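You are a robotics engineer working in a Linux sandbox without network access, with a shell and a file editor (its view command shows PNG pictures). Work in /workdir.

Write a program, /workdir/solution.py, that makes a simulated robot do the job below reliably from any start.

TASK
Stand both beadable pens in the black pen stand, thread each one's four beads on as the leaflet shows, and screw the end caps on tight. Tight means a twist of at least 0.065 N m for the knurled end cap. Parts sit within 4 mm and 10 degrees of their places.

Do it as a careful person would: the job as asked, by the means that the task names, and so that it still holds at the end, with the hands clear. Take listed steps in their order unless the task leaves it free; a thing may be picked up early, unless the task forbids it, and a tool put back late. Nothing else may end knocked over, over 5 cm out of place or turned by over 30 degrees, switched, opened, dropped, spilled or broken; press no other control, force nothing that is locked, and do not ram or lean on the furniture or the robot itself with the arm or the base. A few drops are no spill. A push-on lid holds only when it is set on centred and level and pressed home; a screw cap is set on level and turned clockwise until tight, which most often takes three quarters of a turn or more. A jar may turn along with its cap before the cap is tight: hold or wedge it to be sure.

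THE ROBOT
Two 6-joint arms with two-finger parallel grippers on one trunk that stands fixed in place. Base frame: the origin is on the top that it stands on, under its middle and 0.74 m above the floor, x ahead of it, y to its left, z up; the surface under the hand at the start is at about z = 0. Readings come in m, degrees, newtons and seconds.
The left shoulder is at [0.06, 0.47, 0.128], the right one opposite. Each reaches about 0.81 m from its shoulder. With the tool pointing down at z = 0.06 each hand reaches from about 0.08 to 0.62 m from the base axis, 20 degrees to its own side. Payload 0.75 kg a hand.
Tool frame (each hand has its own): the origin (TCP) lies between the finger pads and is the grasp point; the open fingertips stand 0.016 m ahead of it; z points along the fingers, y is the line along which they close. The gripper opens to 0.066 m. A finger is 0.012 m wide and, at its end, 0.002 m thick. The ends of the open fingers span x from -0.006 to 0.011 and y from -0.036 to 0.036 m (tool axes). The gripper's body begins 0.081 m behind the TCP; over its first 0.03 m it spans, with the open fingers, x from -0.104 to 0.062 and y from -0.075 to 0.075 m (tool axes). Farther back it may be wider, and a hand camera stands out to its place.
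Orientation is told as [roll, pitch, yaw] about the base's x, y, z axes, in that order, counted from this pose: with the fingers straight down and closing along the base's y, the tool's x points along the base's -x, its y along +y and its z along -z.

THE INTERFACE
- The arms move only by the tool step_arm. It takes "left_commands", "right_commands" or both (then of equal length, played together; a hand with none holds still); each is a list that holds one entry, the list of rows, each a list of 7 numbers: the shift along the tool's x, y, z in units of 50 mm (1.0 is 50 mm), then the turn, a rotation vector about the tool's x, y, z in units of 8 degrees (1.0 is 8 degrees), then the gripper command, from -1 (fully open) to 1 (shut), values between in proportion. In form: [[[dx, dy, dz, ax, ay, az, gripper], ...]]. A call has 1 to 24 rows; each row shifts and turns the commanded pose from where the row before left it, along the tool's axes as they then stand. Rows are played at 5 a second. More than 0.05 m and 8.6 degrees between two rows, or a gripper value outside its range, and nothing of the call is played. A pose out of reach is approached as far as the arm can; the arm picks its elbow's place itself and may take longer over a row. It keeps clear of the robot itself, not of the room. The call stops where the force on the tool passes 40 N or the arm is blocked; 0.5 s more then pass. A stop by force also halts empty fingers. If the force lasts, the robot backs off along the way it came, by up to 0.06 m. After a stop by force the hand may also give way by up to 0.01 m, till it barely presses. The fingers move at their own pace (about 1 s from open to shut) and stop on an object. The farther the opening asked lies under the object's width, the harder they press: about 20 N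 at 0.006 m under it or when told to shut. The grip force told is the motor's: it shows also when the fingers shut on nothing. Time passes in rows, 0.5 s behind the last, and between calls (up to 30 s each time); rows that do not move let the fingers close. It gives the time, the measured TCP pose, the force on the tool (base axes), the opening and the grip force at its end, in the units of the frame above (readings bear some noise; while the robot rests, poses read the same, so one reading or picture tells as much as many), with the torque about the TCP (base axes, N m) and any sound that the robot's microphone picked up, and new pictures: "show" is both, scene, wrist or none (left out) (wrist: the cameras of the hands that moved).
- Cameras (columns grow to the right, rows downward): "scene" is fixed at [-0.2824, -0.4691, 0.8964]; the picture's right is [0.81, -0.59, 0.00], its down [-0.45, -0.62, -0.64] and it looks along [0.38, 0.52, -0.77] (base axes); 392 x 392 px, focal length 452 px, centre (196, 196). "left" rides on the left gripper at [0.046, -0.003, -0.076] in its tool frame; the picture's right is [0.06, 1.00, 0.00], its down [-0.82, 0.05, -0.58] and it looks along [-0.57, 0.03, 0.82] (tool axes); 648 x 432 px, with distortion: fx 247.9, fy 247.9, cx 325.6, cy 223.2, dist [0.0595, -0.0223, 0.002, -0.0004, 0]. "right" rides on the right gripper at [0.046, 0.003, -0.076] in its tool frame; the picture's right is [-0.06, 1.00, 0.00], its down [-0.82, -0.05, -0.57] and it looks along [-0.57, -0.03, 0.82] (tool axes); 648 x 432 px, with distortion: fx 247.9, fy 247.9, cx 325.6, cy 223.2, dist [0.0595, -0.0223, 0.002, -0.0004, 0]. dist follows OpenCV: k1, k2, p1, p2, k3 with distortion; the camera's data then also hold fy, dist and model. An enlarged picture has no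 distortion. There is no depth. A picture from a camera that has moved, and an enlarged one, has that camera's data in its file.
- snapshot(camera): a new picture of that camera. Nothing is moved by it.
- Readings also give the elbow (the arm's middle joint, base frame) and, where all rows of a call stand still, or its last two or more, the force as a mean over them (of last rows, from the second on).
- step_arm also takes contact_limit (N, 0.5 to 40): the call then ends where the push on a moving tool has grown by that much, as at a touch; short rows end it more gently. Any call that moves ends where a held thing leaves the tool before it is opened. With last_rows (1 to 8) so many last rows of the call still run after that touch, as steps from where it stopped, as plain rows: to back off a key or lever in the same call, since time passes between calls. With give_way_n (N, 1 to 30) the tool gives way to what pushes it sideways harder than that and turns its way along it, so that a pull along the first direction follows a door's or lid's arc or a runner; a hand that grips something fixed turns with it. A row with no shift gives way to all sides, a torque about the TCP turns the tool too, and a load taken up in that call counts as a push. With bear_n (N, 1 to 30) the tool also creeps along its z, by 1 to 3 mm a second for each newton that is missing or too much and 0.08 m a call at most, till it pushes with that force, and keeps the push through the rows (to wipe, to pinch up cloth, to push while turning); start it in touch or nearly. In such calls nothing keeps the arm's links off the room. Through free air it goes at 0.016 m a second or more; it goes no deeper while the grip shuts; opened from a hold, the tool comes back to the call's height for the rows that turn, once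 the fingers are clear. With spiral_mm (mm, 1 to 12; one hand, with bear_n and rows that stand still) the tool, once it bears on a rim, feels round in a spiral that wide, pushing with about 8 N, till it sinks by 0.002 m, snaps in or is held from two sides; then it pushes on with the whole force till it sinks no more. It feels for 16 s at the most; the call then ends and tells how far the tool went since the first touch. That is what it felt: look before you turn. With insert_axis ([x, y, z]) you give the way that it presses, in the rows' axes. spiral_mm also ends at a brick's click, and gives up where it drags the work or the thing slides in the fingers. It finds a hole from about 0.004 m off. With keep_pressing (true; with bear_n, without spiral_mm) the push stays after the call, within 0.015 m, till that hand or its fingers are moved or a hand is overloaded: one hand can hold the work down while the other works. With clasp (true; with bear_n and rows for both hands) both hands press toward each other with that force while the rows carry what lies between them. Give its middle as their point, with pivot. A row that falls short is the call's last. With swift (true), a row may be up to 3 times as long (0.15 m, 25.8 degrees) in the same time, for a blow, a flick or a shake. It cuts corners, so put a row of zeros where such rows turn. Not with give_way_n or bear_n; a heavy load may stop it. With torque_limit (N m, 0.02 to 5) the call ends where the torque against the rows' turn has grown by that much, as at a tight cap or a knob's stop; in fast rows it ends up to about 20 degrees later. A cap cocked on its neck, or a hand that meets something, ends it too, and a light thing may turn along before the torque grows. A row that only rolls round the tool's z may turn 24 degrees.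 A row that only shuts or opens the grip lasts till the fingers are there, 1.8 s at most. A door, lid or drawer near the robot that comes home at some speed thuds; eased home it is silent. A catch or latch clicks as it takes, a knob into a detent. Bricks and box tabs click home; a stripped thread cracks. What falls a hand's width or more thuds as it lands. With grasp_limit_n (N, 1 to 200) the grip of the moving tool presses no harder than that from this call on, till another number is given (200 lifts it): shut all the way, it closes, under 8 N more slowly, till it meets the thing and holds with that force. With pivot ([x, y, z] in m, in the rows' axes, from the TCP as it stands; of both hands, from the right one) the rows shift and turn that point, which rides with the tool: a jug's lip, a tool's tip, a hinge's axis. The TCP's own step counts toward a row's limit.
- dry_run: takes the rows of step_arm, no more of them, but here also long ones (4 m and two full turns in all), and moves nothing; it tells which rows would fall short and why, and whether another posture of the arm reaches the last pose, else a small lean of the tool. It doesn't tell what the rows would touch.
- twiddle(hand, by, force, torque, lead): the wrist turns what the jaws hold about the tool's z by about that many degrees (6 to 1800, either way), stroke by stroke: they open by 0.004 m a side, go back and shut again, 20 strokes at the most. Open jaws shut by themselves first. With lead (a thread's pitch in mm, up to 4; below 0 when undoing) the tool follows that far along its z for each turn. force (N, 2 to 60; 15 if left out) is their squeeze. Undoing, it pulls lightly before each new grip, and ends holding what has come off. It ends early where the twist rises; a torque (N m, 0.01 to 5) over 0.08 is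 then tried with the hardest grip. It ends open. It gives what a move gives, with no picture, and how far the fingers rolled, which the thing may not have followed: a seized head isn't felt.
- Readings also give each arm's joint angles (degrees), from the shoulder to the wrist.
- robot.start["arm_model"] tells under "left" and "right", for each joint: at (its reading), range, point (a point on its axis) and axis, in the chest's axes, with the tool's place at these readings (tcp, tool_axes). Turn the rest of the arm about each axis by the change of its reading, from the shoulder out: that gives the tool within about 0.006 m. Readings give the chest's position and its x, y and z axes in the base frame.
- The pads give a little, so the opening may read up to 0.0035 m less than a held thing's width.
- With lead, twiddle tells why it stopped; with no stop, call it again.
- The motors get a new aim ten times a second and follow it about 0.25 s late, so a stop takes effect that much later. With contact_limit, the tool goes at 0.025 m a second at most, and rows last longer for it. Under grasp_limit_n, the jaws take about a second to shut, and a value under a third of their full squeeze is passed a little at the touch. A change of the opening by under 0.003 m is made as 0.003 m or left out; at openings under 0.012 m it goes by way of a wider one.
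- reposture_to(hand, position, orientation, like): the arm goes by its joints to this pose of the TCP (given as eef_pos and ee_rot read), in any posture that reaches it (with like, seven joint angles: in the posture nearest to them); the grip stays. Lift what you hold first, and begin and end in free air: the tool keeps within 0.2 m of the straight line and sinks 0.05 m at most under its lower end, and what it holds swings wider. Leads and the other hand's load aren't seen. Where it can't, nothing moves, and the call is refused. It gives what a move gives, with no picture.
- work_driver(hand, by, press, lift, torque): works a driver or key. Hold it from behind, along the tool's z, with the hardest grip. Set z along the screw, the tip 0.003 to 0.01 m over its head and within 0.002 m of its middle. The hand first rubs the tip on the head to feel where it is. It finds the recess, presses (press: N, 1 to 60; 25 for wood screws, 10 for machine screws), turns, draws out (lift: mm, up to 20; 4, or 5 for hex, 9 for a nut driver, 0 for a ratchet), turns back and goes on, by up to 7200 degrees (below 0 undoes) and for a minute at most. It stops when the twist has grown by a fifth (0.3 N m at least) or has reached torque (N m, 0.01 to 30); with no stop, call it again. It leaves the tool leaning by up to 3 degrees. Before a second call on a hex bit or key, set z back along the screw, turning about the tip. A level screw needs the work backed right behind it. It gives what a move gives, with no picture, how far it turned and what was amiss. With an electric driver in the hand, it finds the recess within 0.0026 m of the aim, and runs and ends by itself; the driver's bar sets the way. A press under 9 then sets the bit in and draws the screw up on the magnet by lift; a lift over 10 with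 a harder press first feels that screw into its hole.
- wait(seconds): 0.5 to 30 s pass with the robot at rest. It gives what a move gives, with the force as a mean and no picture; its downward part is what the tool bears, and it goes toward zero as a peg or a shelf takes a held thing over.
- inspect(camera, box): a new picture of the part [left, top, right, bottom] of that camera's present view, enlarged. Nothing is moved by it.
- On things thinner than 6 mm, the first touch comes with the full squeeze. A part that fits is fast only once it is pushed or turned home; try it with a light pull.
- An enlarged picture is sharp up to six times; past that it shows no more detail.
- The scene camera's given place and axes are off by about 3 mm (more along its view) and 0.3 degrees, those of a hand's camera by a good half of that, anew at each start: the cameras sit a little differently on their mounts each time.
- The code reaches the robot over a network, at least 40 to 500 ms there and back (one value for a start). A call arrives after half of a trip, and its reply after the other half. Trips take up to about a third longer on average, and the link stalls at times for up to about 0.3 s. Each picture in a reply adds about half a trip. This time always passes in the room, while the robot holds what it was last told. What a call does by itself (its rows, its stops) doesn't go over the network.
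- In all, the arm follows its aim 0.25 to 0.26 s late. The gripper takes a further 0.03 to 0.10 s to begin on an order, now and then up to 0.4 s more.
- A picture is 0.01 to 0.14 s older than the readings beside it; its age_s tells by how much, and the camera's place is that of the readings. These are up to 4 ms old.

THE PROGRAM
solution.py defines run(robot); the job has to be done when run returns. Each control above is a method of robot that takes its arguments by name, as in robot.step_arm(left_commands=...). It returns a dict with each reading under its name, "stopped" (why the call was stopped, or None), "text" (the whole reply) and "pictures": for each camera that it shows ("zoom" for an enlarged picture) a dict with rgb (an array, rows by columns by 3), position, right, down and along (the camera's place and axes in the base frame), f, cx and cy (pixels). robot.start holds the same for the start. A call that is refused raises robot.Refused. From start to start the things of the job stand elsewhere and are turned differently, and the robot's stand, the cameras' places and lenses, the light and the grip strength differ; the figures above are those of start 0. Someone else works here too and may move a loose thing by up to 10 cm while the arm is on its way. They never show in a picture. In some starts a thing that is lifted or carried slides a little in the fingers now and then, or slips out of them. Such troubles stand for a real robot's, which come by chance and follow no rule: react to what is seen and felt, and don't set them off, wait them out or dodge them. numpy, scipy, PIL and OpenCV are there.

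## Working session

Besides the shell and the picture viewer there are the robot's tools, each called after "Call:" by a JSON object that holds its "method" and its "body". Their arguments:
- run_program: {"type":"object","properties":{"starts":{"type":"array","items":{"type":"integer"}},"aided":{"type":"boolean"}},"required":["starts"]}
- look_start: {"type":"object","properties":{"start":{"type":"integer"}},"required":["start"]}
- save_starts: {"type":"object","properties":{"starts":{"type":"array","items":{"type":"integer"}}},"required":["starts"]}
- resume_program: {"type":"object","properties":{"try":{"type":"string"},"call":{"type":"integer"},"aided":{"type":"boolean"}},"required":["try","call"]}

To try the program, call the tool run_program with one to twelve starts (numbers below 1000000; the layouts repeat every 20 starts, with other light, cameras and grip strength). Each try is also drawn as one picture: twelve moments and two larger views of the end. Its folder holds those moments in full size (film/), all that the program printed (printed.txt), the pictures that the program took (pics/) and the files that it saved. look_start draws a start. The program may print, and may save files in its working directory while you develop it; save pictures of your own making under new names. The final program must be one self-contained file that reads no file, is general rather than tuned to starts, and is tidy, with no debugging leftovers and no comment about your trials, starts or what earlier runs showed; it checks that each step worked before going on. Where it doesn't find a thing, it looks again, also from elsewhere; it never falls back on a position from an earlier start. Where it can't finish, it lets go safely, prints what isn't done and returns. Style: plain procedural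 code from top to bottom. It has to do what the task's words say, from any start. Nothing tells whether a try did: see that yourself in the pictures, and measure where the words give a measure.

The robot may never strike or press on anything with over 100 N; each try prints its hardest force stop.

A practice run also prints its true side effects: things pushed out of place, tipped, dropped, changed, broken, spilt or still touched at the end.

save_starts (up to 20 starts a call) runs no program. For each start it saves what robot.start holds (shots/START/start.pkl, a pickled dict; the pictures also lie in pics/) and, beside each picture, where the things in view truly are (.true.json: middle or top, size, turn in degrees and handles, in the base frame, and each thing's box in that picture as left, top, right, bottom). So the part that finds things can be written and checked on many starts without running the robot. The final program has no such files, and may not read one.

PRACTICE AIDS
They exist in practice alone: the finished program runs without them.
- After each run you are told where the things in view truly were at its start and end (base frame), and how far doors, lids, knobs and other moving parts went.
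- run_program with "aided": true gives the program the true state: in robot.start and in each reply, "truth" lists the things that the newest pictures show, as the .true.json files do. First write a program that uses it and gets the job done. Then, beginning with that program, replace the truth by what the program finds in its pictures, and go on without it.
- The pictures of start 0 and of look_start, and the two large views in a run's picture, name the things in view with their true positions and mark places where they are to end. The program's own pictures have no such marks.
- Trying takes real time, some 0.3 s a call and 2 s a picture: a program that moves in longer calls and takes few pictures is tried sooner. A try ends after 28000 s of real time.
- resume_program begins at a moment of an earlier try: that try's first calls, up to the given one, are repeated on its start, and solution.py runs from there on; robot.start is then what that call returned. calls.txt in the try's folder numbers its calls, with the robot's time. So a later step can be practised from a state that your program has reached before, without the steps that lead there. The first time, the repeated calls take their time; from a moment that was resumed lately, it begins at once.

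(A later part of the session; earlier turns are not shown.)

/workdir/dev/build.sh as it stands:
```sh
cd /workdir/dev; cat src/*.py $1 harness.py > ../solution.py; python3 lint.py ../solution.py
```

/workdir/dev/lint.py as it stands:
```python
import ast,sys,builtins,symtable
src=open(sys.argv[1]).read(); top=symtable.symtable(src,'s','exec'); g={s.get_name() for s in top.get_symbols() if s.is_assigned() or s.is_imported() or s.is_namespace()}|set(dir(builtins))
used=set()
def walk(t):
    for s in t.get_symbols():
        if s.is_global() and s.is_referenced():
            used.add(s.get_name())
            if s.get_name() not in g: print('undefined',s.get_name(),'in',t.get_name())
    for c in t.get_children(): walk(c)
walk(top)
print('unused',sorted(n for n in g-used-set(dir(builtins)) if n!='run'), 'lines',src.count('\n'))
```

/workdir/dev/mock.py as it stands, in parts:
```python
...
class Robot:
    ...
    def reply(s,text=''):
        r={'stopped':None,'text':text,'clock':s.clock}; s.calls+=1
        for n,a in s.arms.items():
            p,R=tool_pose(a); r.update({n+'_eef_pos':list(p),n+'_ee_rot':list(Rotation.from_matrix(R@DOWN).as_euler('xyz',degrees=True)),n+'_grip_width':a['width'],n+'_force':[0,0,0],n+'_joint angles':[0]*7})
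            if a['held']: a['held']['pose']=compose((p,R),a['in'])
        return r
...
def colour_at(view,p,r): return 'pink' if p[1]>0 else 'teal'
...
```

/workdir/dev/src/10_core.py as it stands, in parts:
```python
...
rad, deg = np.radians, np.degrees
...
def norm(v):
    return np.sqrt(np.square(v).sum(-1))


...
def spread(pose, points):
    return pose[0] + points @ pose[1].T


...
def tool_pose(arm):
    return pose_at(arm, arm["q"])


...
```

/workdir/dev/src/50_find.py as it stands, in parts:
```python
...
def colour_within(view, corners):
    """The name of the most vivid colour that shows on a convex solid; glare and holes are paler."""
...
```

```bash
cd /workdir/dev; cat src/75_screw.py src/80_run.py harness.py; cat mock.py
```

```text
# Screwing the caps tight. The fingers come from above and the wrist alone rolls. Twists are counted beyond the
# wrist's own friction.

CAP_HOLD = Z * 13 * MM
STROKES = 9


def roll(robot, arm, degrees):
    """Rolls the wrist clockwise; gives the twist that it then bears, or None if it was stopped."""
    steps = np.linspace(0, rad(degrees), int(abs(degrees) / 13) + 2)[1:]
    stopped = play(robot, arm, [arm["aim"] + np.eye(6)[5] * step for step in steps])
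    return None if stopped else arm["reply"][arm["name"] + "_moment"][2]


def stroke_over(world, arm, pen, point):
    """The postures of the longest roll that the arm can make with its fingers round a point."""
    q, boxes, runs = joints_for(arm, holding(CAP_HOLD, point, DOWN)), obstacles(world, pen), [[]]
    for angle in range(-156, 145, 12):
        rolled = np.r_[q[:5], rad(angle)]
        if strain(arm, rolled) < np.inf and clearance(arm, rolled, hand_balls(0.03), boxes) > 5 * MM:
            runs[-1].append(rolled)
        else:
            runs.append([])
    return max(runs, key=len)


def turn_cap(robot, arm, point, first, last, friction):
    """Turns the cap at a point, in strokes between two angles of the wrist, till the twist has risen well over the
    0.065 N m that are asked for; tells whether it has. Single readings are too rough for that."""
    twists = [0.0] * 5
    for _ in range(STROKES):
        set_opening(robot, arm, 0.024)
        roll(robot, arm, first - deg(arm["aim"][5]))
        if norm(trim(robot, arm, CAP_HOLD, point, MM, 1.3 * MM)) > 3.5 * MM:
            return False
        set_opening(robot, arm, 0.0, grasp_limit_n=200)
        note("grip cap", arm["width"], point - spread(tool_pose(arm), CAP_HOLD))
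        while 11 * MM < arm["width"] < 14 * MM and deg(arm["aim"][5]) < last:
            twist = roll(robot, arm, 8 if max(twists[-1], np.mean(twists[-3:]) + 0.01) > 0.05 else 24)
            note("twist", deg(arm["q"][5]), twist, friction)
            if twist is None:
                break
            twists.append(twist - friction)
            if np.mean(twists[-2:]) > 0.125 or np.mean(twists[-5:]) > 0.085:
                return True
        if not 11 * MM < arm["width"] < 14 * MM:
            return False
    return False


def tighten(robot, world, pen):
    """Screws down the cap that is on the pen and takes the hand off it; tells whether it is tight."""
    cap = pen["stack"][-1]
    for _ in range(4):
        pose = spread(pen["pose"], Z * (stack_height(pen) - HALF_HEIGHT["cap"] + MM)), pen["pose"][1]
        strokes = [(arm, stroke_over(world, arm, pen, pose[0])) for arm in world["arms"]]
        arm, stroke = max(strokes, key=lambda option: len(option[1]) - 5 * option[0]["parked"])
        if len(stroke) < 6:
            return False
        set_opening(robot, employ(robot, world, arm), 0.03)
        if travel(robot, world, arm, shifted(pose_at(arm, stroke[len(stroke) // 2]), Z * 0.035)):
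            continue
        found = sight_thing(robot, arm, cap, pose)
        if not found:
            refind_stand(robot, world, arm)
            continue
        ray = found[0] - compose(tool_pose(arm), arm["camera"])[0]
        point = found[0] + 0.5 * ray * (pose[0] - found[0])[2] / ray[2]
        first, last = deg(stroke[0][5]), deg(stroke[-1][5])
        twists = [roll(robot, arm, 4) for _ in range(8)]
        if None in twists:
            continue
        roll(robot, arm, first - deg(arm["aim"][5]))
        slide(robot, arm, holding(CAP_HOLD, point + Z * 6 * MM, tool_pose(arm)[1]))
        tight = turn_cap(robot, arm, point, first, last, np.mean(twists))
        set_opening(robot, arm, 0.03)
        rise(robot, arm, point[2] + 0.05)
        if tight:
            return True
    return False


# The job, in the leaflet's order

PENS = [("pink", 0.04), ("teal", -0.04)]
STEPS = [("blue", "teal"), ("purple", "pink"), ("yellow", "teal"), ("gold", "pink"), ("silver", "teal"), ("white", "pink"),
         ("green", "teal"), ("red", "pink"), ("cap", "teal"), ("cap", "pink")]
ATTEMPTS = 12


def mount(robot, world, name, pen):
    """Finds the pen or part of that name and puts it in its place, with whatever that takes; tells whether it did."""
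    near = seat_of(world, pen)[0]
    for _ in range(ATTEMPTS):
        thing = locate_pen(robot, world, pen, near) if name == pen["name"] else locate(robot, world, name, near)
        if not thing or thing.get("seated"):
            return bool(thing)
        near, thing["sure"] = thing["pose"][0], False
        choice = choose_grasp(world, thing, pen)
        if not choice:
            continue
        arm, pose, opening = choice
        if not pick(robot, world, thing, arm, pose, opening):
            thing["failures"].append((arm["name"], pose[1]))
            continue
        for _ in range(4):
            R = choose_mounting(world, arm, thing, thing["in_hand"], pen)[1] if holds(arm) else None
            note("mount", name, arm["name"], R, holds(arm))
            if R is None or (insert_pen if thing is pen else thread_part)(robot, world, arm, pen, R):
                break
            thing["failures"].append((arm["name"], R))
        if holds(arm) and not set_down(robot, world, arm, pen) and holds(arm):
            return False
        near = tool_pose(arm)[0] if thing["pose"] is None else thing["pose"][0]
        if arm["load"]:
            note("lost", name, near)
            forget(world, thing)
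            arm["load"] = None
            set_opening(robot, arm, 0.03)
            take_readings(arm, robot.wait(seconds=1))
            if thing is not pen and norm((near - pen["pose"][0])[:2]) < 0.06 and on_pen(robot, world, arm, thing, pen):
                pen["stack"].append(thing)
                return True
    return False


def note_pens(world, views):
    """Notes a pen in each board's block; the one that shows the more pink is the pink one."""
    def pinkness(hole):
        colours = [colour_within(view, spread(hole, np.vstack([ring(4, 10, 8), ring(4, 26, 8)]))) for view in views]
        return colours.count("pink") - colours.count("teal")

    for (name, hole), pose in zip(PENS, sorted(holes(world), key=pinkness, reverse=True)):
        world["pens"].append({"name": name, "form": "pen", "pose": pose, "hole": hole, "stack": [], "sunk": True,
                              "seated": False, "sure": True, "failures": [], "places": []})


def do_job(robot, world):
    """Gives what is not done, or None."""
    views = calibrate(robot, world)
    if not views:
        return "the boards or the leaflet were not found, so nothing was done"
    note_pens(world, views)
    if not find_stand(world, views, workplace(world), (0.2, 0.2)) and not refind_stand(robot, world, world["arms"][1]):
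        return "the pen stand was not found, so nothing was done"
    for board in list(world["boards"].values())[::-1]:
        survey(robot, world, board[0], -0.35 * X)
    pens, loose = {pen["name"]: pen for pen in world["pens"]}, []
    for name, colour in [(name, name) for name in pens] + STEPS:
        note("step", name, colour)
        if not mount(robot, world, name, pens[colour]):
            return f"the job stopped at the step '{name}' for the {colour} pen"
        if name == "cap" and not tighten(robot, world, pens[colour]):
            loose.append(colour)
    return f"the cap of the {' and '.join(loose)} pen is not tight" if loose else None


def run(robot):
    world = {"arms": [new_arm(robot, name) for name in ("left", "right")], "boards": {}, "stand": None, "leaflet": None,
             "pens": [], "parts": [], "sightings": []}
    note("world", world)
    try:
        for arm in world["arms"]:
            fix_aim(robot, arm)
            drive(robot, arm, [raised(arm, arm["q"], 0.32)])
        undone = do_job(robot, world)
    except robot.Refused as refusal:
        undone = f"the robot refused a call ({refusal}), and the job stopped there"
    for arm in world["arms"]:
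        if holds(arm):
            set_down(robot, world, arm, world["pens"][0])
        park(robot, world, arm)
    print(f"Not done: {undone}." if undone else "Both pens are beaded and their caps are tight.")


# ---- development harness ----
import pickle as _pickle, time as _time, copy as _copy
_LOG = []
_W = {}
def _strip(r):
    r = dict(r)
    if 'pictures' in r: r['pictures'] = {k: {a: b for a, b in c.items() if a != 'rgb'} | {'sum': int(c['rgb'][::7, ::7].sum())} for k, c in r['pictures'].items()}
    return r
class _Logged:
    def __init__(s, robot): s._r = robot; s.start = robot.start; s.Refused = robot.Refused; s.last = robot.start; s.truth = {}; _LOG.append(('start', {}, _strip(robot.start), 0.0))
    def __getattr__(s, name):
        def call(**kw):
            r = getattr(s._r, name)(**kw); s.last = r
            _LOG.append((name, kw, _strip(r), _time.process_time())); return r
        return call
def _snapshot():
    w = dict(_W['world'], sightings=[])
    return _pickle.dumps(w)
def note(*a):
    if a[0] == 'world': _W['world'] = a[1]; return
    if a[0] in ('step', 'mount', 'lost'): _LOG.append(('state', _snapshot(), None, _time.process_time()))
    _LOG.append(('note', _copy.deepcopy(a), None, _time.process_time()))
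_run = run
def run(robot):
    np.set_printoptions(precision=2, suppress=True, linewidth=200)
    cv2.setNumThreads(1)
    try: _run(_Logged(robot))
    finally:
        if _W: _LOG.append(('state', _snapshot(), None, _time.process_time()))
        _pickle.dump(_LOG, open('log.pkl', 'wb'))
"""Kinematic mock with oracle vision: mock.py first last [v]"""
import lib, time, copy
from lib import *
import show
START=filled(load('020_start1')[0][2])
NOTES=[]; VERBOSE=len(sys.argv)>3
def note(*a):
    if a[0]=='world': S['world']=a[1]; return
    NOTES.append(a)
    if VERBOSE and a[0] not in('trim','lower'): print('  ',show.fmt(a))
S={}
def layout(rng):
    bx,by=rng.choice([.1,.15,.2,.25,.3]),rng.choice([.085,.135,.185])
    boards={'left':level_pose(bx,by,0,0),'right':level_pose(bx,by-.38,0,0)}
    yaw=rad(rng.uniform(-22,22))
    stand=level_pose(np.clip(bx+rng.uniform(-.01,.05),.12,.30),by-.19+rng.uniform(-.015,.015),0,yaw)
    leaf=level_pose(bx+rng.uniform(.2,.24),by-.19+rng.uniform(-.12,.12),0,rad(rng.uniform(-10,10)))
    w=dict(boards=boards,stand=stand,leaflet=leaf,arms=S['arms'],parts=[],pens=[dict(name=n,form='pen',stack=[],sunk=True,pose=compose(boards[s],(np.array([.058,0,.05]),np.eye(3)))) for n,s in(('pink','left'),('teal','right'))])
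    for side,names in(('left','red blue yellow gold cap'),('right','green purple white silver cap')):
        for n in names.split():
            while True:
                p=boards[side][0]+[rng.uniform(-.12,.13),rng.uniform(-.11,.11),0]; p[2]=floor_under(w,p)
                f=FORMS[n]; t=0 if rng.random()<.55 else {'round':rng.uniform(35,90),'faceted':rng.choice([49,90]),'spacer':rng.choice([30,90]),'cap':rng.choice([90,90,180])}[f]
                R=turn(Z*rng.uniform(0,7))@turn(Y*rad(t)); part=dict(name=n,form=f)
                lev=all(floor_under(w,p+o)==p[2] for o in ring(8,0,8)); p[2]+=lowest(part,R)
                g=gaps(np.r_[p,.009][None],obstacles(w))[0,3:].min()
                if lev and p[2]<.03 and g>.001: break
            w['parts'].append(dict(part,pose=(p,R)))
    return w
class Robot:
    class Refused(Exception): pass
    def __init__(s,rng):
        s.start=START; s.rng=rng; s.arms={n:new_arm(s,n) for n in('left','right')}; S['arms']=list(s.arms.values()); s.clock=0; s.calls=0; s.worst=(1,None)
        for a in s.arms.values(): a['cmd']=tool_pose(a); a['held']=None
        s.w=layout(rng)
    def reply(s,text=''):
        r={'stopped':None,'text':text,'clock':s.clock}; s.calls+=1
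        for n,a in s.arms.items():
            p,R=tool_pose(a); r.update({n+'_eef_pos':list(p),n+'_ee_rot':list(Rotation.from_matrix(R@DOWN).as_euler('xyz',degrees=True)),n+'_grip_width':a['width'],n+'_force':[0,0,0],n+'_joint angles':[0]*7})
            if a['held']: a['held']['pose']=compose((p,R),a['in'])
        return r
    def reposture_to(s,hand,**k): a=s.arms[hand]; a['cmd']=tool_pose(a); return s.reply()
    def wait(s,seconds): return s.reply()
    def twiddle(s,hand,**k): s.release(s.arms[hand]); s.arms[hand]['cmd']=tool_pose(s.arms[hand]); return s.reply('rose to the torque')
    def release(s,a):
        t=a['held']; a['held']=None
        if not t: return
        p,R=t['pose']; tilt=angle_between(R[:,2],Z)
        if t['form']=='pen':
            for h in(.04,-.04):
                seat=compose(s.w['stand'],(np.array([0,h,.048]),np.eye(3)))
                if norm((p-seat[0])[:2])<.006 and tilt<10: t['pose']=seat; t['sunk']=True; return
            tilt=95
        for pen in s.w['pens']:
            if t['form']!='pen' and norm((p-pen['pose'][0])[:2])<.004 and p[2]>.1:
                if min(tilt,180-tilt)>10: print('  tilted on rod',t['name'],tilt)
                t['pose']=spread(pen['pose'],Z*(stack_height(pen)+HALF_HEIGHT[t['form']])),np.eye(3); pen['stack'].append(t); s.w['parts']=[x for x in s.w['parts'] if x is not t]; return
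        f=t['form']; low=min(tilt,180-tilt)
        new={'round':0 if low<28 else low,'faceted':0 if low<35 else 49 if low<70 else 90,'spacer':0 if low<58 else 90,'cap':0 if low<43 else 90,'pen':85}[f]
        new=new if tilt<90 else 180-new
        R=turn(Z*np.arctan2(R[1,2],R[0,2]))@turn(Y*rad(new)); t['sunk']=False
        t['pose']=np.r_[p[:2],floor_under(s.w,p)+lowest(t,R)],R; s.staged=getattr(s,'staged',[])+[t['name']]
    def step_arm(s,grasp_limit_n=None,**k):
        (key,(rows,)),=k.items(); a=s.arms[key.split('_')[0]]
        assert 1<=len(rows)<=24
        for r in rows:
            assert norm(np.array(r[:3]))<=1.0001 and norm(np.array(r[3:6]))*8<=8.6 and -1<=r[6]<=1,r
            a['cmd']=compose(a['cmd'],(np.array(r[:3])*.05,turn(rad(8)*np.array(r[3:6])))); s.clock+=.2
            aim=joints_for(a,a['cmd']); (_,R),piv,axs=links(a,aim); sag=SAG*np.cross(axs,piv[5]+.1*R[:,2]-piv)[:,2]; band=FRICTION+.55*np.abs(sag)
            rest=aim-sag+rad(.15)*s.rng.normal(size=6); a['q']=np.clip(a['q'],rest-band,rest+band)
            if (a['q']<a['limits'][:,0]).any() or (a['q']>a['limits'][:,1]).any(): print('  LIMIT',a['name'],deg(a['q']))
            if a['held']: a['held']['pose']=compose(tool_pose(a),a['in'])
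            near=[t for t in s.w['parts']+s.w['pens'] if t is not a['held'] and norm(t['pose'][0]-tool_pose(a)[0])>(.03 if t['form']!='pen' else 0) and not(t['form']=='pen' and norm((t['pose'][0]-tool_pose(a)[0])[:2])<.035)]
            c=clearance(a,a['q'],hand_balls(a['width']),obstacles(dict(s.w,parts=[t for t in near if t['form']!='pen'],pens=[t for t in near if t['form']=='pen'])))
            if c<s.worst[0]: s.worst=c,show.fmt(NOTES[-1]) if NOTES else ''
        want=(1-r[6])/2*.066; s.clock+=.6
        if want<.003 and not a['held']:
            tool=tool_pose(a); t=min(s.w['parts']+s.w['pens'],key=lambda t:norm(middle_of(t,t['pose'])-spread(tool,Z*.01)))
            if norm(middle_of(t,t['pose'])-spread(tool,Z*.01))<.011:
                p,R=compose(inverse(tool),t['pose'])
                if t['form']!='round' and abs(R[1,2])<.5: R=turn_between(R[:,2],unit(R[:,2]*[1,0,1]))@R
                a['held']=t; a['in']=p-Y*middle_of(t,(p,R))[1],R
        if want>.003: s.release(a)
        a['width']=.014 if a['held'] else want
        return s.reply()
def near_truth(things,pose,name,within=.008):
    return next((t for t in things if t['name']==name and norm(t['pose'][0]-pose[0])<within),None)
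def calibrate(robot,world):
    world.update(boards=robot.w['boards'],leaflet=robot.w['leaflet'])
    for arm in world['arms']: park(robot,world,arm)
    return [0]
def find_stand(world,*a): world['stand']=S['robot'].w['stand']; return True
sight_stand=find_stand
def colour_at(view,p,r): return 'pink' if p[1]>0 else 'teal'
in_sight=project=lambda *a: True
def look(robot,arm,*a): return {'arm':arm,'camera':compose(tool_pose(arm),arm['camera'])}
def past_load(v): return v
def fit(views,shape,guess,*a): return guess,1,None
def survey(robot,world,centre,lean):
    arm=employ(robot,world,nearer_arm(world,centre))
    if not go_and_face(robot,world,arm,centre,0.32,lambda way,q:4*norm(way-unit(Z+lean))): print('  no survey view',centre); return
    for t in robot.w['parts']:
        if np.abs(t['pose'][0]-centre).max()<.16 and all(norm(p['pose'][0]-t['pose'][0])>.013 for p in world['parts']): world['parts'].append(dict(name=t['name'],form=t['form'],pose=t['pose'],sure=False,failures=[],places=[]))
def examine(robot,world,part):
    arm=employ(robot,world,nearer_arm(world,part['pose'][0])); t=near_truth(robot.w['parts'],part['pose'],part['name'])
    if not go_and_face(robot,world,arm,part['pose'][0],0.16,lambda way,q:4*(1-abs(way@part['pose'][1][:,2]))): print('  no examine view',part['pose'][0]); t=None
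    if t:
        part.update(pose=t['pose'],sure=True); note('examined',part['name'],part['pose'],0)
        f=abs(unit(look(robot,arm)['camera'][0]-t['pose'][0])@t['pose'][1][:,2])
        if f<.45 and t['form'] in('cap','spacer'): print('  poor facing %.2f'%f,t['name'],t['pose'][0])
    else: forget(world,part)
def sight_part(view,part,pose,*a):
    w=S['robot'].w; t=near_truth(w['parts']+w['pens'][0]['stack']+w['pens'][1]['stack'],pose,part['name'])
    return t and (t['pose'][0],t['pose'][1] if t['pose'][1][:,2]@pose[1][:,2]>0 else t['pose'][1]@DOWN)
def sight_pen(views,pen,pose,*a):
    t=near_truth(S['robot'].w['pens'],pose,pen['name'],.012); return (t['pose'],1) if t and views else (pose,0)
def locate_pen(robot,world,pen,near):
    t=[t for t in robot.w['pens'] if t['name']==pen['name']][0]; pen.update(pose=t['pose'],sunk=t['sunk'],sure=True,seated=norm(t['pose'][0]-seat_of(world,pen)[0])<.01); return pen
def examine_pen(robot,world,arm,pen,point):
    pen['pose']=min(holes(world),key=lambda h:norm(h[0]-point)); n=len(pen_views(robot,world,arm,spread(pen['pose'],Z*.035),.1,3))
    if n<3: print('  only',n,'pen views')
    return locate_pen(robot,world,pen,point)
for n in 'note calibrate find_stand look past_load fit survey examine sight_part sight_pen locate_pen examine_pen sight_stand colour_at in_sight project'.split(): setattr(lib,n,globals()[n])
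if __name__=='__main__':
  for seed in range(int(sys.argv[1]),int(sys.argv[2])):
    NOTES.clear(); t0=time.process_time(); S['robot']=r=Robot(np.random.default_rng(seed))
    print('seed',seed,r.w['boards']['left'][0],end=' '); run(r)
    print('   t %.0f calls %d cpu %.0f'%(r.clock,r.calls,time.process_time()-t0),'picks',sum(n[0]=='grasp' for n in NOTES),'staged',getattr(r,'staged',[]),'worst %.1f'%(r.worst[0]*1000),r.worst[1][:50],flush=True)
```

```bash
cd /workdir/dev; python3 - <<'E'
import re
s=open('mock.py').read()
s=s.replace("n+'_joint angles':[0]*7})","n+'_joint angles':[0]*7,n+'_moment':[0,0,0.04+s.rng.normal()*.022+(max(0,(a['cap']['spun']-1070)*.0018) if a.get('cap') else 0)]})")
s=s.replace("def colour_at(view,p,r): return 'pink' if p[1]>0 else 'teal'","def colour_within(view,p): return 'pink' if p[0,1]>0 else 'teal'").replace("colour_at in_sight","colour_within in_sight")
s=s.replace("            rest=aim-sag+rad(.15)*s.rng.normal(size=6); a['q']=np.clip(a['q'],rest-band,rest+band)\n","            rest=aim-sag+rad(.15)*s.rng.normal(size=6); q5=a['q'][5]; a['q']=np.clip(a['q'],rest-band,rest+band)\n            if a.get('cap'): a['cap']['spun']+=deg(a['q'][5]-q5)\n")
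s=s.replace("        if want<.003 and not a['held']:\n","""        if want>.003: a['cap']=None
        if want<.003 and not a['held']:
            for pen in s.w['pens']:
                if pen['stack'] and pen['stack'][-1]['form']=='cap' and norm(pen['stack'][-1]['pose'][0]-spread(tool_pose(a),Z*.013))<.006:
                    a['cap']=pen['stack'][-1]; a['cap'].setdefault('spun',0); a['width']=.013; return s.reply()
""")
s=s.replace("'worst %.1f'","'spun',[round(p['stack'][-1].get('spun',0)) for p in r.w['pens'] if p['stack']],'worst %.1f'")
open('mock.py','w').write(s)
E
export OPENBLAS_NUM_THREADS=1; sh build.sh; timeout 500 python3 mock.py 0 4
```

```text
unused [] lines 1811
seed 0 [0.3  0.14 0.  ] Traceback (most recent call last):
  File "/workdir/dev/mock.py", line 132, in <module>
    print('seed',seed,r.w['boards']['left'][0],end=' '); run(r)
                                                         ~~~^^^
  File "/workdir/tmp/built.py", line 1772, in run
    undone = do_job(robot, world)
  File "/workdir/tmp/built.py", line 1759, in do_job
    if name == "cap" and not tighten(robot, world, pens[colour]):
                             ~~~~~~~^^^^^^^^^^^^^^^^^^^^^^^^^^^^
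  File "/workdir/tmp/built.py", line 1679, in tighten
    roll(robot, arm, first - deg(arm["aim"][5]))
    ~~~~^^^^^^^^^^^^^^^^^^^^^^^^^^^^^^^^^^^^^^^^
  File "/workdir/tmp/built.py", line 1617, in roll
    stopped = play(robot, arm, [arm["aim"] + np.eye(6)[5] * step for step in steps])
  File "/workdir/tmp/built.py", line 158, in play
    reply = robot.step_arm(**{arm["name"] + "_commands": [rows[first:first + 24]]}, **options)
  File "/workdir/dev/mock.py", line 67, in step_arm
    assert norm(np.array(r[:3]))<=1.0001 and norm(np.array(r[3:6]))*8<=8.6 and -1<=r[6]<=1,r
           ^^^^^^^^^^^^^^^^^^^^^^^^^^^^^^^^^^^^^^^^^^^^^^^^^^^^^^^^^^^^^^^^^^^^^^^^^^^^^^^
AssertionError: [0.0, 0.0, 0.0, 1.8014181292086048e-17, 1.5309320742864927e-17, -1.568656802165049, 0.09090909090909094]
```

```bash
cd /workdir/dev; cat exp_tw2.py; cat resume.py; sed -i 's/and norm(np.array(r\[3:6\]))\*8<=8.6 and/and norm(np.array(r[3:6]))*8<=(24 if norm(np.array(r[:5]))<1e-9 else 8.6) and/' mock.py; export OPENBLAS_NUM_THREADS=1;  timeout 500 python3 mock.py 0 4
```

```text
def _cap(r):
    T = r.get('truth') or []
    caps = [t for t in T if 'cap' in t['name'] and t['centre'][1] > -0.04]
    pen = [t['yaw'] for t in T if 'pink bead' in t['name']]
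    return 'cap', [(t['yaw'], t['tilt']) for t in caps], 'pen', pen, 'rel', caps and pen and caps[0]['yaw'] - pen[0], 'stand', [t['yaw'] for t in T if 'stand' in t['name']]

def _say(tag, arm, base):
    r = arm['reply']; n = arm['name']; p, R = tool_pose(arm)
    print(tag, 't%.0f' % r['clock'], np.round((p - base) * 1000, 1), 'roll %.0f lag %.1f' % (deg(arm['q'][5]), deg(arm['aim'][5] - arm['q'][5])), 'M', r[n + '_moment'][2], 'w %.1f' % (arm['width'] * 1000), 'g', r[n + '_gripper_force'], (r['stopped'] or '')[:70], *_cap(r), r.get('sound', ''))

def resumed(robot, world, last):
    arm = world['arms'][1]
    base = tool_pose(arm)[0]
    look(robot, arm)
    set_opening(robot, arm, 0.0, grasp_limit_n=200)
    _say('shut', arm, base)
    for k in range(30):
        stopped = play(robot, arm, [arm['aim'] + np.eye(6)[5] * rad(3) * j for j in (range(1, 7) if k < 3 else (1, 2))])
        _say('turn', arm, base)
        if stopped: break
    set_opening(robot, arm, 0.03)
    _say('open', arm, base)
"""resume.py RUN INDEX EXP: builds a solution.py that goes on after log entry INDEX (from the last snapshot, arms brought up to date) with EXP's resumed(robot, world, last_note)"""
from lib import *
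import sys, base64, zlib, glob, re
run_,index,exp=sys.argv[1],int(sys.argv[2]),sys.argv[3]
L=load(run_)
k=max(i for i,e in enumerate(L) if e[0]=='state' and i<=index)
world=pickle.loads(L[k][1])
for e in L[k:index+1]:
    if e[2] and 'left_eef_pos' in e[2]:
        for arm in world['arms']:
            rows=e[1].get(arm['name']+'_commands')
            if rows:
                take_readings(arm,e[2]); pose=pose_at(arm['drawn'],arm['aim'])
                for r in rows[0]: pose=compose(pose,(np.array(r[:3])*0.05,turn(rad(8*np.array(r[3:6])))))
                arm['aim']=arm['q'] if e[2]['stopped'] else joints_for(arm['drawn'],pose); arm['grip']=r[6]
total=sum(1 for l in open('/workdir/runs/'+run_+'/calls.txt') if re.match(r'\d+ ',l))
calls=total-sum(1 for e in L[index+1:] if e[2])
start=dict(L[0][2]); start.pop('truth',None)
blob=base64.b64encode(zlib.compress(pickle.dumps((pickle.dumps(world),start,L[k+1][1])))).decode()
src=''.join(open(f).read() for f in sorted(glob.glob('src/*.py')))
src+='\n\n'+open(exp).read()+'''

def run(robot):
    import base64, zlib, pickle
    state, start, last = pickle.loads(zlib.decompress(base64.b64decode("%s")))
    for c in start["pictures"].values(): c["rgb"] = np.zeros((432, 648, 3), np.uint8)
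    robot.start = start
    _LOG[0] = ("start", {}, _strip(start), 0.0)
    world = pickle.loads(state)
    note("world", world)
    note("step", "resumed")
    resumed(robot, world, last)
'''%blob+open('harness.py').read()
open('../solution.py','w').write(src)
print('resume try',run_,'call',calls,L[k+1][1][:3],[e[2]['clock'] for e in L[:index+1] if e[2] and 'clock' in e[2]][-1])
seed 0 [0.3  0.14 0.  ] Both pens are beaded and their caps are tight.
   t 620 calls 487 cpu 12 picks 13 staged ['green'] spun [1135, 1143] worst -0.4    trim (0.1 1.6 -11.8) F0.0
seed 1 [0.2  0.14 0.  ]   poor facing 0.34 cap [ 0.1  -0.05  0.01]
Both pens are beaded and their caps are tight.
   t 707 calls 548 cpu 19 picks 15 staged ['cap', 'cap', 'cap'] spun [1136, 1143] worst -1.0    trim (0.0 -0.3 0.9) F0.0
seed 2 [0.3  0.09 0.  ] Both pens are beaded and their caps are tight.
   t 636 calls 493 cpu 12 picks 12 staged [] spun [1135, 1152] worst -1.4    trim (1.0 -0.6 -1.3) F0.0
seed 3 [0.3  0.09 0.  ] Both pens are beaded and their caps are tight.
   t 683 calls 529 cpu 14 picks 14 staged ['cap', 'cap'] spun [1151, 1151] worst -2.5 grasp blue cost 4.87 right (308.8 67.4 28.6) yaw80
```

Call:
{"method": "run_program", "body": {"starts": [4,13], "aided": true}}

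```text
start 4: the program ran to its end; ended at 979 s after 697 calls; force stops 0; side effects: none; picture: runs/026_start4/film.png
truly, at the start (base frame, m): black pen stand middle [0.265, -0.04, 0.024], turned -84.0 degrees; pink beadable pen middle [0.308, 0.135, 0.078], turned -90.0 degrees; purple round bead middle [0.276, -0.216, 0.014], turned 7.0 degrees; gold spacer bead middle [0.344, 0.221, 0.004], turned -157.0 degrees; white faceted bead middle [0.299, -0.305, 0.013], turned -113.0 degrees; red round bead middle [0.292, 0.066, 0.014], turned -163.0 degrees; teal beadable pen middle [0.308, -0.245, 0.078], turned -90.0 degrees; blue round bead middle [0.244, 0.093, 0.014], turned 112.0 degrees; yellow faceted bead middle [0.163, 0.16, 0.013], turned 61.0 degrees; silver spacer bead middle [0.311, -0.198, 0.01], turned -104.0 degrees; green round bead middle [0.255, -0.286, 0.014], turned -68.0 degrees; knurled end cap middle [0.342, 0.043, 0.007], turned -139.0 degrees; knurled end cap middle [0.144, -0.221, 0.007], turned -82.0 degrees; beaded pens leaflet middle [0.505, -0.024, 0.133], turned -83.0 degrees; bead board middle [0.25, 0.135, 0.025], turned -90.0 degrees; bead board middle [0.25, -0.245, 0.025], turned -90.0 degrees
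truly, at the end (base frame, m): black pen stand middle [0.265, -0.04, 0.024], turned -84.0 degrees; pink beadable pen middle [0.261, 0.0, 0.076], turned -178.0 degrees; purple round bead middle [0.261, 0.0, 0.089], turned 140.0 degrees; gold spacer bead middle [0.262, -0.001, 0.101], turned 76.0 degrees; white faceted bead middle [0.262, -0.001, 0.112], turned 46.0 degrees; red round bead middle [0.262, 0.0, 0.127], turned -78.0 degrees; teal beadable pen middle [0.269, -0.08, 0.076], turned -178.0 degrees; blue round bead middle [0.269, -0.08, 0.089], turned 74.0 degrees; yellow faceted bead middle [0.269, -0.08, 0.104], turned -114.0 degrees; silver spacer bead middle [0.269, -0.08, 0.115], turned 32.0 degrees; green round bead middle [0.269, -0.08, 0.127], turned -58.0 degrees; knurled end cap middle [0.269, -0.08, 0.142], turned -130.0 degrees; knurled end cap middle [0.261, 0.0, 0.142], turned -106.0 degrees; pink t-shirt middle [0.512, -0.511, 0.026], its own corners (two of the hem, then the upper outer ends) [[0.53, -0.518, 0.001], [0.496, -0.46, 0.001], [0.474, -0.424, 0.005], [0.579, -0.584, 0.001]], the middle of its top edge [0.511, -0.396, 0.001], 24% lying open; bead board middle [0.25, -0.245, 0.025], turned -90.0 degrees
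Both pens are beaded and their caps are tight.

start 13: the program ran to its end; ended at 1256 s after 771 calls; force stops 0; side effects: none; picture: runs/026_start13/film.png
truly, at the start (base frame, m): black pen stand middle [0.228, -0.003, 0.024], turned -98.0 degrees; pink beadable pen middle [0.258, 0.185, 0.078], turned -90.0 degrees; gold spacer bead middle [0.257, 0.095, 0.004], turned -98.0 degrees; red round bead middle [0.306, 0.234, 0.008], turned -127.0 degrees; teal beadable pen middle [0.258, -0.195, 0.078], turned -90.0 degrees; yellow faceted bead middle [0.223, 0.294, 0.007], turned -20.0 degrees; silver spacer bead middle [0.299, -0.248, 0.004], turned 95.0 degrees; knurled end cap middle [0.197, 0.143, 0.013], turned 25.0 degrees; beaded pens leaflet middle [0.479, -0.057, 0.133], turned -94.0 degrees; pink t-shirt middle [0.462, -0.461, 0.026], its own corners (two of the hem, then the upper outer ends) [[0.48, -0.468, 0.001], [0.446, -0.41, 0.001], [0.424, -0.374, 0.005], [0.529, -0.534, 0.001]], the middle of its top edge [0.462, -0.346, 0.001], 24% lying open; bead board middle [0.2, 0.185, 0.025], turned -90.0 degrees; bead board middle [0.2, -0.195, 0.025], turned -90.0 degrees
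truly, at the end (base frame, m): black pen stand middle [0.228, -0.003, 0.024], turned -99.0 degrees; pink beadable pen middle [0.234, 0.037, 0.076], turned 168.0 degrees; purple round bead middle [0.234, 0.036, 0.089], turned -180.0 degrees; gold spacer bead middle [0.234, 0.036, 0.101], turned 29.0 degrees; white faceted bead middle [0.234, 0.037, 0.112], turned 133.0 degrees; red round bead middle [0.234, 0.037, 0.127], turned -86.0 degrees; teal beadable pen middle [0.222, -0.042, 0.076], turned -99.0 degrees; yellow faceted bead middle [0.222, -0.042, 0.104], turned 136.0 degrees; silver spacer bead middle [0.222, -0.042, 0.115], turned -63.0 degrees; knurled end cap middle [0.234, 0.037, 0.142], turned -139.0 degrees; pink t-shirt middle [0.462, -0.461, 0.026], its own corners (two of the hem, then the upper outer ends) [[0.48, -0.468, 0.001], [0.446, -0.41, 0.001], [0.424, -0.374, 0.005], [0.529, -0.534, 0.001]], the middle of its top edge [0.462, -0.346, 0.001], 24% lying open; bead board middle [0.211, -0.196, 0.025], turned -90.0 degrees; bead board middle [0.196, 0.187, 0.025], turned -89.0 degrees
Both pens are beaded and their caps are tight.
```

```bash
cd /workdir/dev; cat show.py; python3 show.py 026_start4 step,twist,"grip cap" | cut -c1-200 | tail -150
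```

```text
"""show.py run [first last] [kinds]: the notes of a run, compactly"""
from logs import *
import sys
from scipy.spatial.transform import Rotation
mm=lambda v: '('+' '.join('%.1f'%x for x in np.asarray(v)*1000)+')'
def ax(R): a=R[:,2]; return 't%.0f/az%.0f'%(np.degrees(np.arccos(np.clip(a[2],-1,1))),np.degrees(np.arctan2(a[1],a[0])))
def tool(R):
    M=R@np.diag([-1.,1,-1]); yaw=np.degrees(np.arctan2(-M[0,1],M[1,1])); p=np.degrees(np.arctan2(-M[2,0],M[2,2])); return 'yaw%.0f p%.0f'%(yaw,p)
def inh(h): a=h[1][:,2]; return mm(h[0])+' lean%.0f skew%.0f'%(np.degrees(np.arctan2(a[0],-a[2])),np.degrees(np.arcsin(np.clip(a[1],-1,1))))
def fmt(a):
    k=a[0]
    if k=='spot': return 'spot %s %s %.0f'%(mm(a[1][:2]),a[2],a[3])
    if k=='examine': return 'examine %s %s %s'%(a[1],mm(a[2][0]),{n:round(float(s)) for n,s in a[3].items()})
    if k=='examined': return 'examined %s %s %s hole %.2f'%(a[1],mm(a[2][0]),ax(a[2][1]),a[3])
    if k=='sight': return 'sight %s moved %s %s->%s score %.0f share %.2f %s'%(a[1],mm(a[3][0]-a[2][0]),ax(a[2][1]),ax(a[3][1]),a[4],a[5],a[6])
    if k=='pen': return 'pen %s n=%d %s %s share %.2f moved %s'%(a[1],a[2],mm(a[4][0]),ax(a[4][1]),a[5],mm(a[4][0]-a[6][0]) if isinstance(a[6],tuple) else '')
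    if k=='found pen': return 'found pen %s guess %s %s -> %s %s roll %.0f share %.2f sunk %s'%(a[1],mm(a[2][0]),ax(a[2][1]),mm(a[3][0]),ax(a[3][1]),np.degrees(np.arctan2(a[3][1][1,0],a[3][1][0,0]))%90,a[4],a[5])
    if k=='stand': return 'stand %.2f %.2f %s'%(a[1],a[2],mm(a[3][0]))
    if k=='grasp': return 'grasp %s cost %.2f '%(a[1],a[2])+('%s %s %s open %.0f'%(a[3][0],mm(a[3][1][0]),tool(a[3][1][1]),a[3][2]*1000) if a[3] else 'NONE')
    if k=='load': return 'load %s %s w%.1f'%(a[1],inh(a[2]),a[3]*1000)
    if k=='closed': return 'closed %s %s w%.1f %s'%(a[1],a[2],a[3]*1000,inh(a[4]))
    if k=='settle': return 'settle %s -> %s'%(mm(a[1]),a[2] if isinstance(a[2],str) else mm(a[2]))
    if k=='lower': return 'lower %s %s w%.1f F%s'%(mm(a[1]),a[2],a[3]*1000,a[4])
    if k=='mount': return 'mount %s %s %s holds %s'%(a[1],a[2],None if a[3] is None else tool(a[3]),a[4])
    if k=='set down': return 'set down %s cost %.2f '%(a[1],a[2][0])+('%s %s'%(mm(a[2][1][0][0]),tool(a[2][1][0][1])) if a[2][1] else 'NONE')
    if k=='hover stand': return 'hover stand %.2f %s %s'%(a[1],mm(a[2][:3]),np.degrees(a[2][3:]))
    if k=='twiddle': return 'twiddle '+' | '.join(l for l in a[1].split('\n') if 'roll' in l or 'twist' in l)[:300]
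    if k=='trim': return '   trim %s F%.1f'%(mm(a[1]),a[2])
    if k=='lost': return 'LOST %s %s'%(a[1],mm(a[2]))
    return ' '.join(str(x) for x in a)
if __name__=='__main__':
    L=load(sys.argv[1]); a=sys.argv[2:]; lo,hi=(int(a[0]),int(a[1])) if len(a)>1 and a[0].isdigit() else (0,10**9)
    kinds=a[-1].split(',') if a and not a[-1].isdigit() else None
    clock=0;calls=0
    for i,e in enumerate(L):
        if e[2]: clock=e[2].get('clock',clock); calls+=e[0]!='start'
        if not lo<=i<=hi: continue
        if e[0]=='note' and (not kinds or e[1][0] in kinds or (kinds[0]=='-' and e[1][0] not in kinds)) and not (kinds and kinds[0]=='-' and e[1][0] in kinds): print(i,'c%d t%.0f'%(calls,clock),fmt(e[1]))
        elif e[2] and (e[2].get('stopped') or 'out of reach' in e[2].get('text','')): print(i,'t%.0f'%clock,'STOP',e[0],e[2].get('stopped'))
    print('cpu %.0f'%L[-1][3],'pictures',sum(e[0]=='inspect' for e in L))
104 c77 t114 step pink pink
173 c112 t172 step teal teal
243 c149 t229 step blue teal
310 c182 t279 step purple pink
383 c218 t324 step yellow teal
449 c252 t378 step gold pink
519 c287 t430 step silver teal
585 c320 t476 step white pink
648 c351 t517 step green teal
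716 c384 t555 step red pink
787 c421 t608 step cap teal
918 c502 t721 grip cap 0.0129 [0. 0. 0.]
920 c503 t722 twist -131.78135900053553 0.04 0.037500000000000006
922 c504 t723 twist -107.76454663453681 0.04 0.037500000000000006
924 c505 t724 twist -83.78028874972823 0.06 0.037500000000000006
926 c506 t725 twist -59.98589787447726 0.01 0.037500000000000006
928 c507 t726 twist -35.52549936659922 0.04 0.037500000000000006
930 c508 t728 twist -11.787153973220738 0.01 0.037500000000000006
932 c509 t729 twist 12.213562712987857 0.03 0.037500000000000006
934 c510 t730 twist 36.172442059235095 0.03 0.037500000000000006
936 c511 t731 twist 60.13273452054067 0.05 0.037500000000000006
938 c512 t732 twist 84.12780342494761 0.02 0.037500000000000006
940 c513 t733 twist 108.23137467529878 0.02 0.037500000000000006
942 c514 t734 twist 132.014558757683 0.01 0.037500000000000006
944 c515 t735 twist 156.1401596950907 -0.01 0.037500000000000006
954 c521 t746 grip cap 0.0129 [0. 0. 0.]
956 c522 t747 twist -131.72973643294551 0.0 0.037500000000000006
958 c523 t748 twist -107.93813469335669 0.01 0.037500000000000006
960 c524 t749 twist -83.49632037715273 0.03 0.037500000000000006
962 c525 t750 twist -59.539660230728586 0.03 0.037500000000000006
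964 c526 t752 twist -35.913899966403115 0.01 0.037500000000000006
966 c527 t753 twist -11.868822907780109 0.03 0.037500000000000006
968 c528 t754 twist 12.328426824621271 0.02 0.037500000000000006
970 c529 t755 twist 36.22799988763231 0.05 0.037500000000000006
972 c530 t756 twist 60.02431492797693 0.05 0.037500000000000006
974 c531 t757 twist 84.15320691482304 0.04 0.037500000000000006
976 c532 t758 twist 108.21753614835475 0.06 0.037500000000000006
978 c533 t759 twist 132.34200979256917 0.02 0.037500000000000006
980 c534 t760 twist 156.05623243364806 0.03 0.037500000000000006
986 c538 t769 grip cap 0.0129 [-0. -0.  0.]
988 c539 t770 twist -132.2053099872416 0.02 0.037500000000000006
990 c540 t771 twist -108.26478836937605 0.05 0.037500000000000006
992 c541 t772 twist -84.18847206538642 0.04 0.037500000000000006
994 c542 t774 twist -60.10871617927021 0.04 0.037500000000000006
996 c543 t775 twist -36.241417755971455 0.04 0.037500000000000006
998 c544 t776 twist -12.316481036367533 0.04 0.037500000000000006
1000 c545 t777 twist 11.974827776595438 0.04 0.037500000000000006
1002 c546 t778 twist 35.80576742706482 0.04 0.037500000000000006
1004 c547 t780 twist 59.73007824569092 0.03 0.037500000000000006
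1006 c548 t781 twist 83.88934651511671 0.05 0.037500000000000006
1008 c549 t782 twist 107.65759054793354 0.05 0.037500000000000006
1010 c550 t783 twist 131.94221063564336 0.02 0.037500000000000006
1012 c551 t784 twist 155.8842519044654 0.04 0.037500000000000006
1018 c555 t793 grip cap 0.0126 [-0. -0.  0.]
1020 c556 t794 twist -132.44359228077965 0.01 0.037500000000000006
1022 c557 t795 twist -108.14809688743253 0.05 0.037500000000000006
1024 c558 t796 twist -84.39453941856218 0.03 0.037500000000000006
1026 c559 t797 twist -60.321595373042996 0.05 0.037500000000000006
1028 c560 t798 twist -36.217053585896444 0.08 0.037500000000000006
1030 c561 t800 twist -11.977206950522175 0.08 0.037500000000000006
1032 c562 t801 twist 11.582384636845784 0.13 0.037500000000000006
1034 c563 t802 twist 19.719122642945997 0.14 0.037500000000000006
1036 c564 t803 twist 27.631271045070097 0.17 0.037500000000000006
1038 c565 t804 twist 35.42785543189138 0.15 0.037500000000000006
1042 c567 t806 step cap pink
1135 c624 t883 grip cap 0.0126 [-0.  0.  0.]
1137 c625 t884 twist -131.84941029158853 0.05 0.03375
1139 c626 t885 twist -107.70979681869312 0.01 0.03375
1141 c627 t886 twist -83.78501399178586 0.03 0.03375
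1143 c628 t887 twist -59.782520228825845 0.05 0.03375
1145 c629 t888 twist -35.646585940636356 0.09 0.03375
1147 c630 t889 twist -27.82921294531758 0.02 0.03375
1149 c631 t890 twist -3.6426204498295696 0.06 0.03375
1151 c632 t892 twist 20.21643513426984 0.06 0.03375
1153 c633 t893 twist 44.06861816219468 0.07 0.03375
1155 c634 t894 twist 67.98873019674075 0.04 0.03375
1157 c635 t895 twist 92.23913326162094 0.02 0.03375
1159 c636 t896 twist 116.11824891326482 0.02 0.03375
1161 c637 t897 twist 140.16540698779556 0.01 0.03375
1163 c638 t898 twist 164.22827145449313 0.04 0.03375
1177 c646 t911 grip cap 0.0126 [ 0. -0.  0.]
1179 c647 t912 twist -132.17673473241848 0.01 0.03375
1181 c648 t913 twist -108.25670229479312 0.03 0.03375
1183 c649 t914 twist -84.53001014580167 0.04 0.03375
1185 c650 t915 twist -60.34082481722466 0.02 0.03375
1187 c651 t916 twist -36.19744004052348 0.04 0.03375
1189 c652 t918 twist -12.415782484612903 0.04 0.03375
1191 c653 t919 twist 11.760957103501307 -0.02 0.03375
1193 c654 t920 twist 35.56900570201726 0.05 0.03375
1195 c655 t921 twist 59.790019334666404 0.01 0.03375
1197 c656 t922 twist 83.64849364472492 0.02 0.03375
1199 c657 t923 twist 107.73212979733947 0.01 0.03375
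1201 c658 t924 twist 131.73953836623707 0.04 0.03375
1203 c659 t925 twist 155.67760822355632 0.05 0.03375
1217 c667 t938 grip cap 0.0126 [-0.  0. -0.]
1219 c668 t939 twist -132.37231949571182 0.02 0.03375
1221 c669 t940 twist -108.11951460630327 0.05 0.03375
1223 c670 t941 twist -84.075494268269 0.06 0.03375
1225 c671 t942 twist -60.0733655085073 0.06 0.03375
1227 c672 t943 twist -36.44542475851345 0.06 0.03375
1229 c673 t944 twist -12.256923609452423 0.01 0.03375
1231 c674 t946 twist 11.723131774311671 0.02 0.03375
1233 c675 t947 twist 35.61375664449556 0.04 0.03375
1235 c676 t948 twist 59.84591034089311 0.03 0.03375
1237 c677 t949 twist 83.80279570402705 0.03 0.03375
1239 c678 t950 twist 107.68240622258685 0.04 0.03375
1241 c679 t951 twist 131.86534036201792 0.07 0.03375
1243 c680 t952 twist 155.96359359401256 0.05 0.03375
1251 c685 t962 grip cap 0.0129 [0. 0. 0.]
1253 c686 t963 twist -132.12985379134554 0.04 0.03375
1255 c687 t964 twist -108.06707894213207 0.03 0.03375
1257 c688 t965 twist -84.1396713292765 0.05 0.03375
1259 c689 t966 twist -60.451522399608585 0.02 0.03375
1261 c690 t968 twist -36.21989126978609 0.08 0.03375
1263 c691 t969 twist -12.57817868637165 0.08 0.03375
1265 c692 t970 twist 11.644253165885997 0.12 0.03375
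1267 c693 t971 twist 19.404022723218482 0.15 0.03375
1269 c694 t972 twist 27.504285877512352 0.17 0.03375
cpu 50 pictures 148
```

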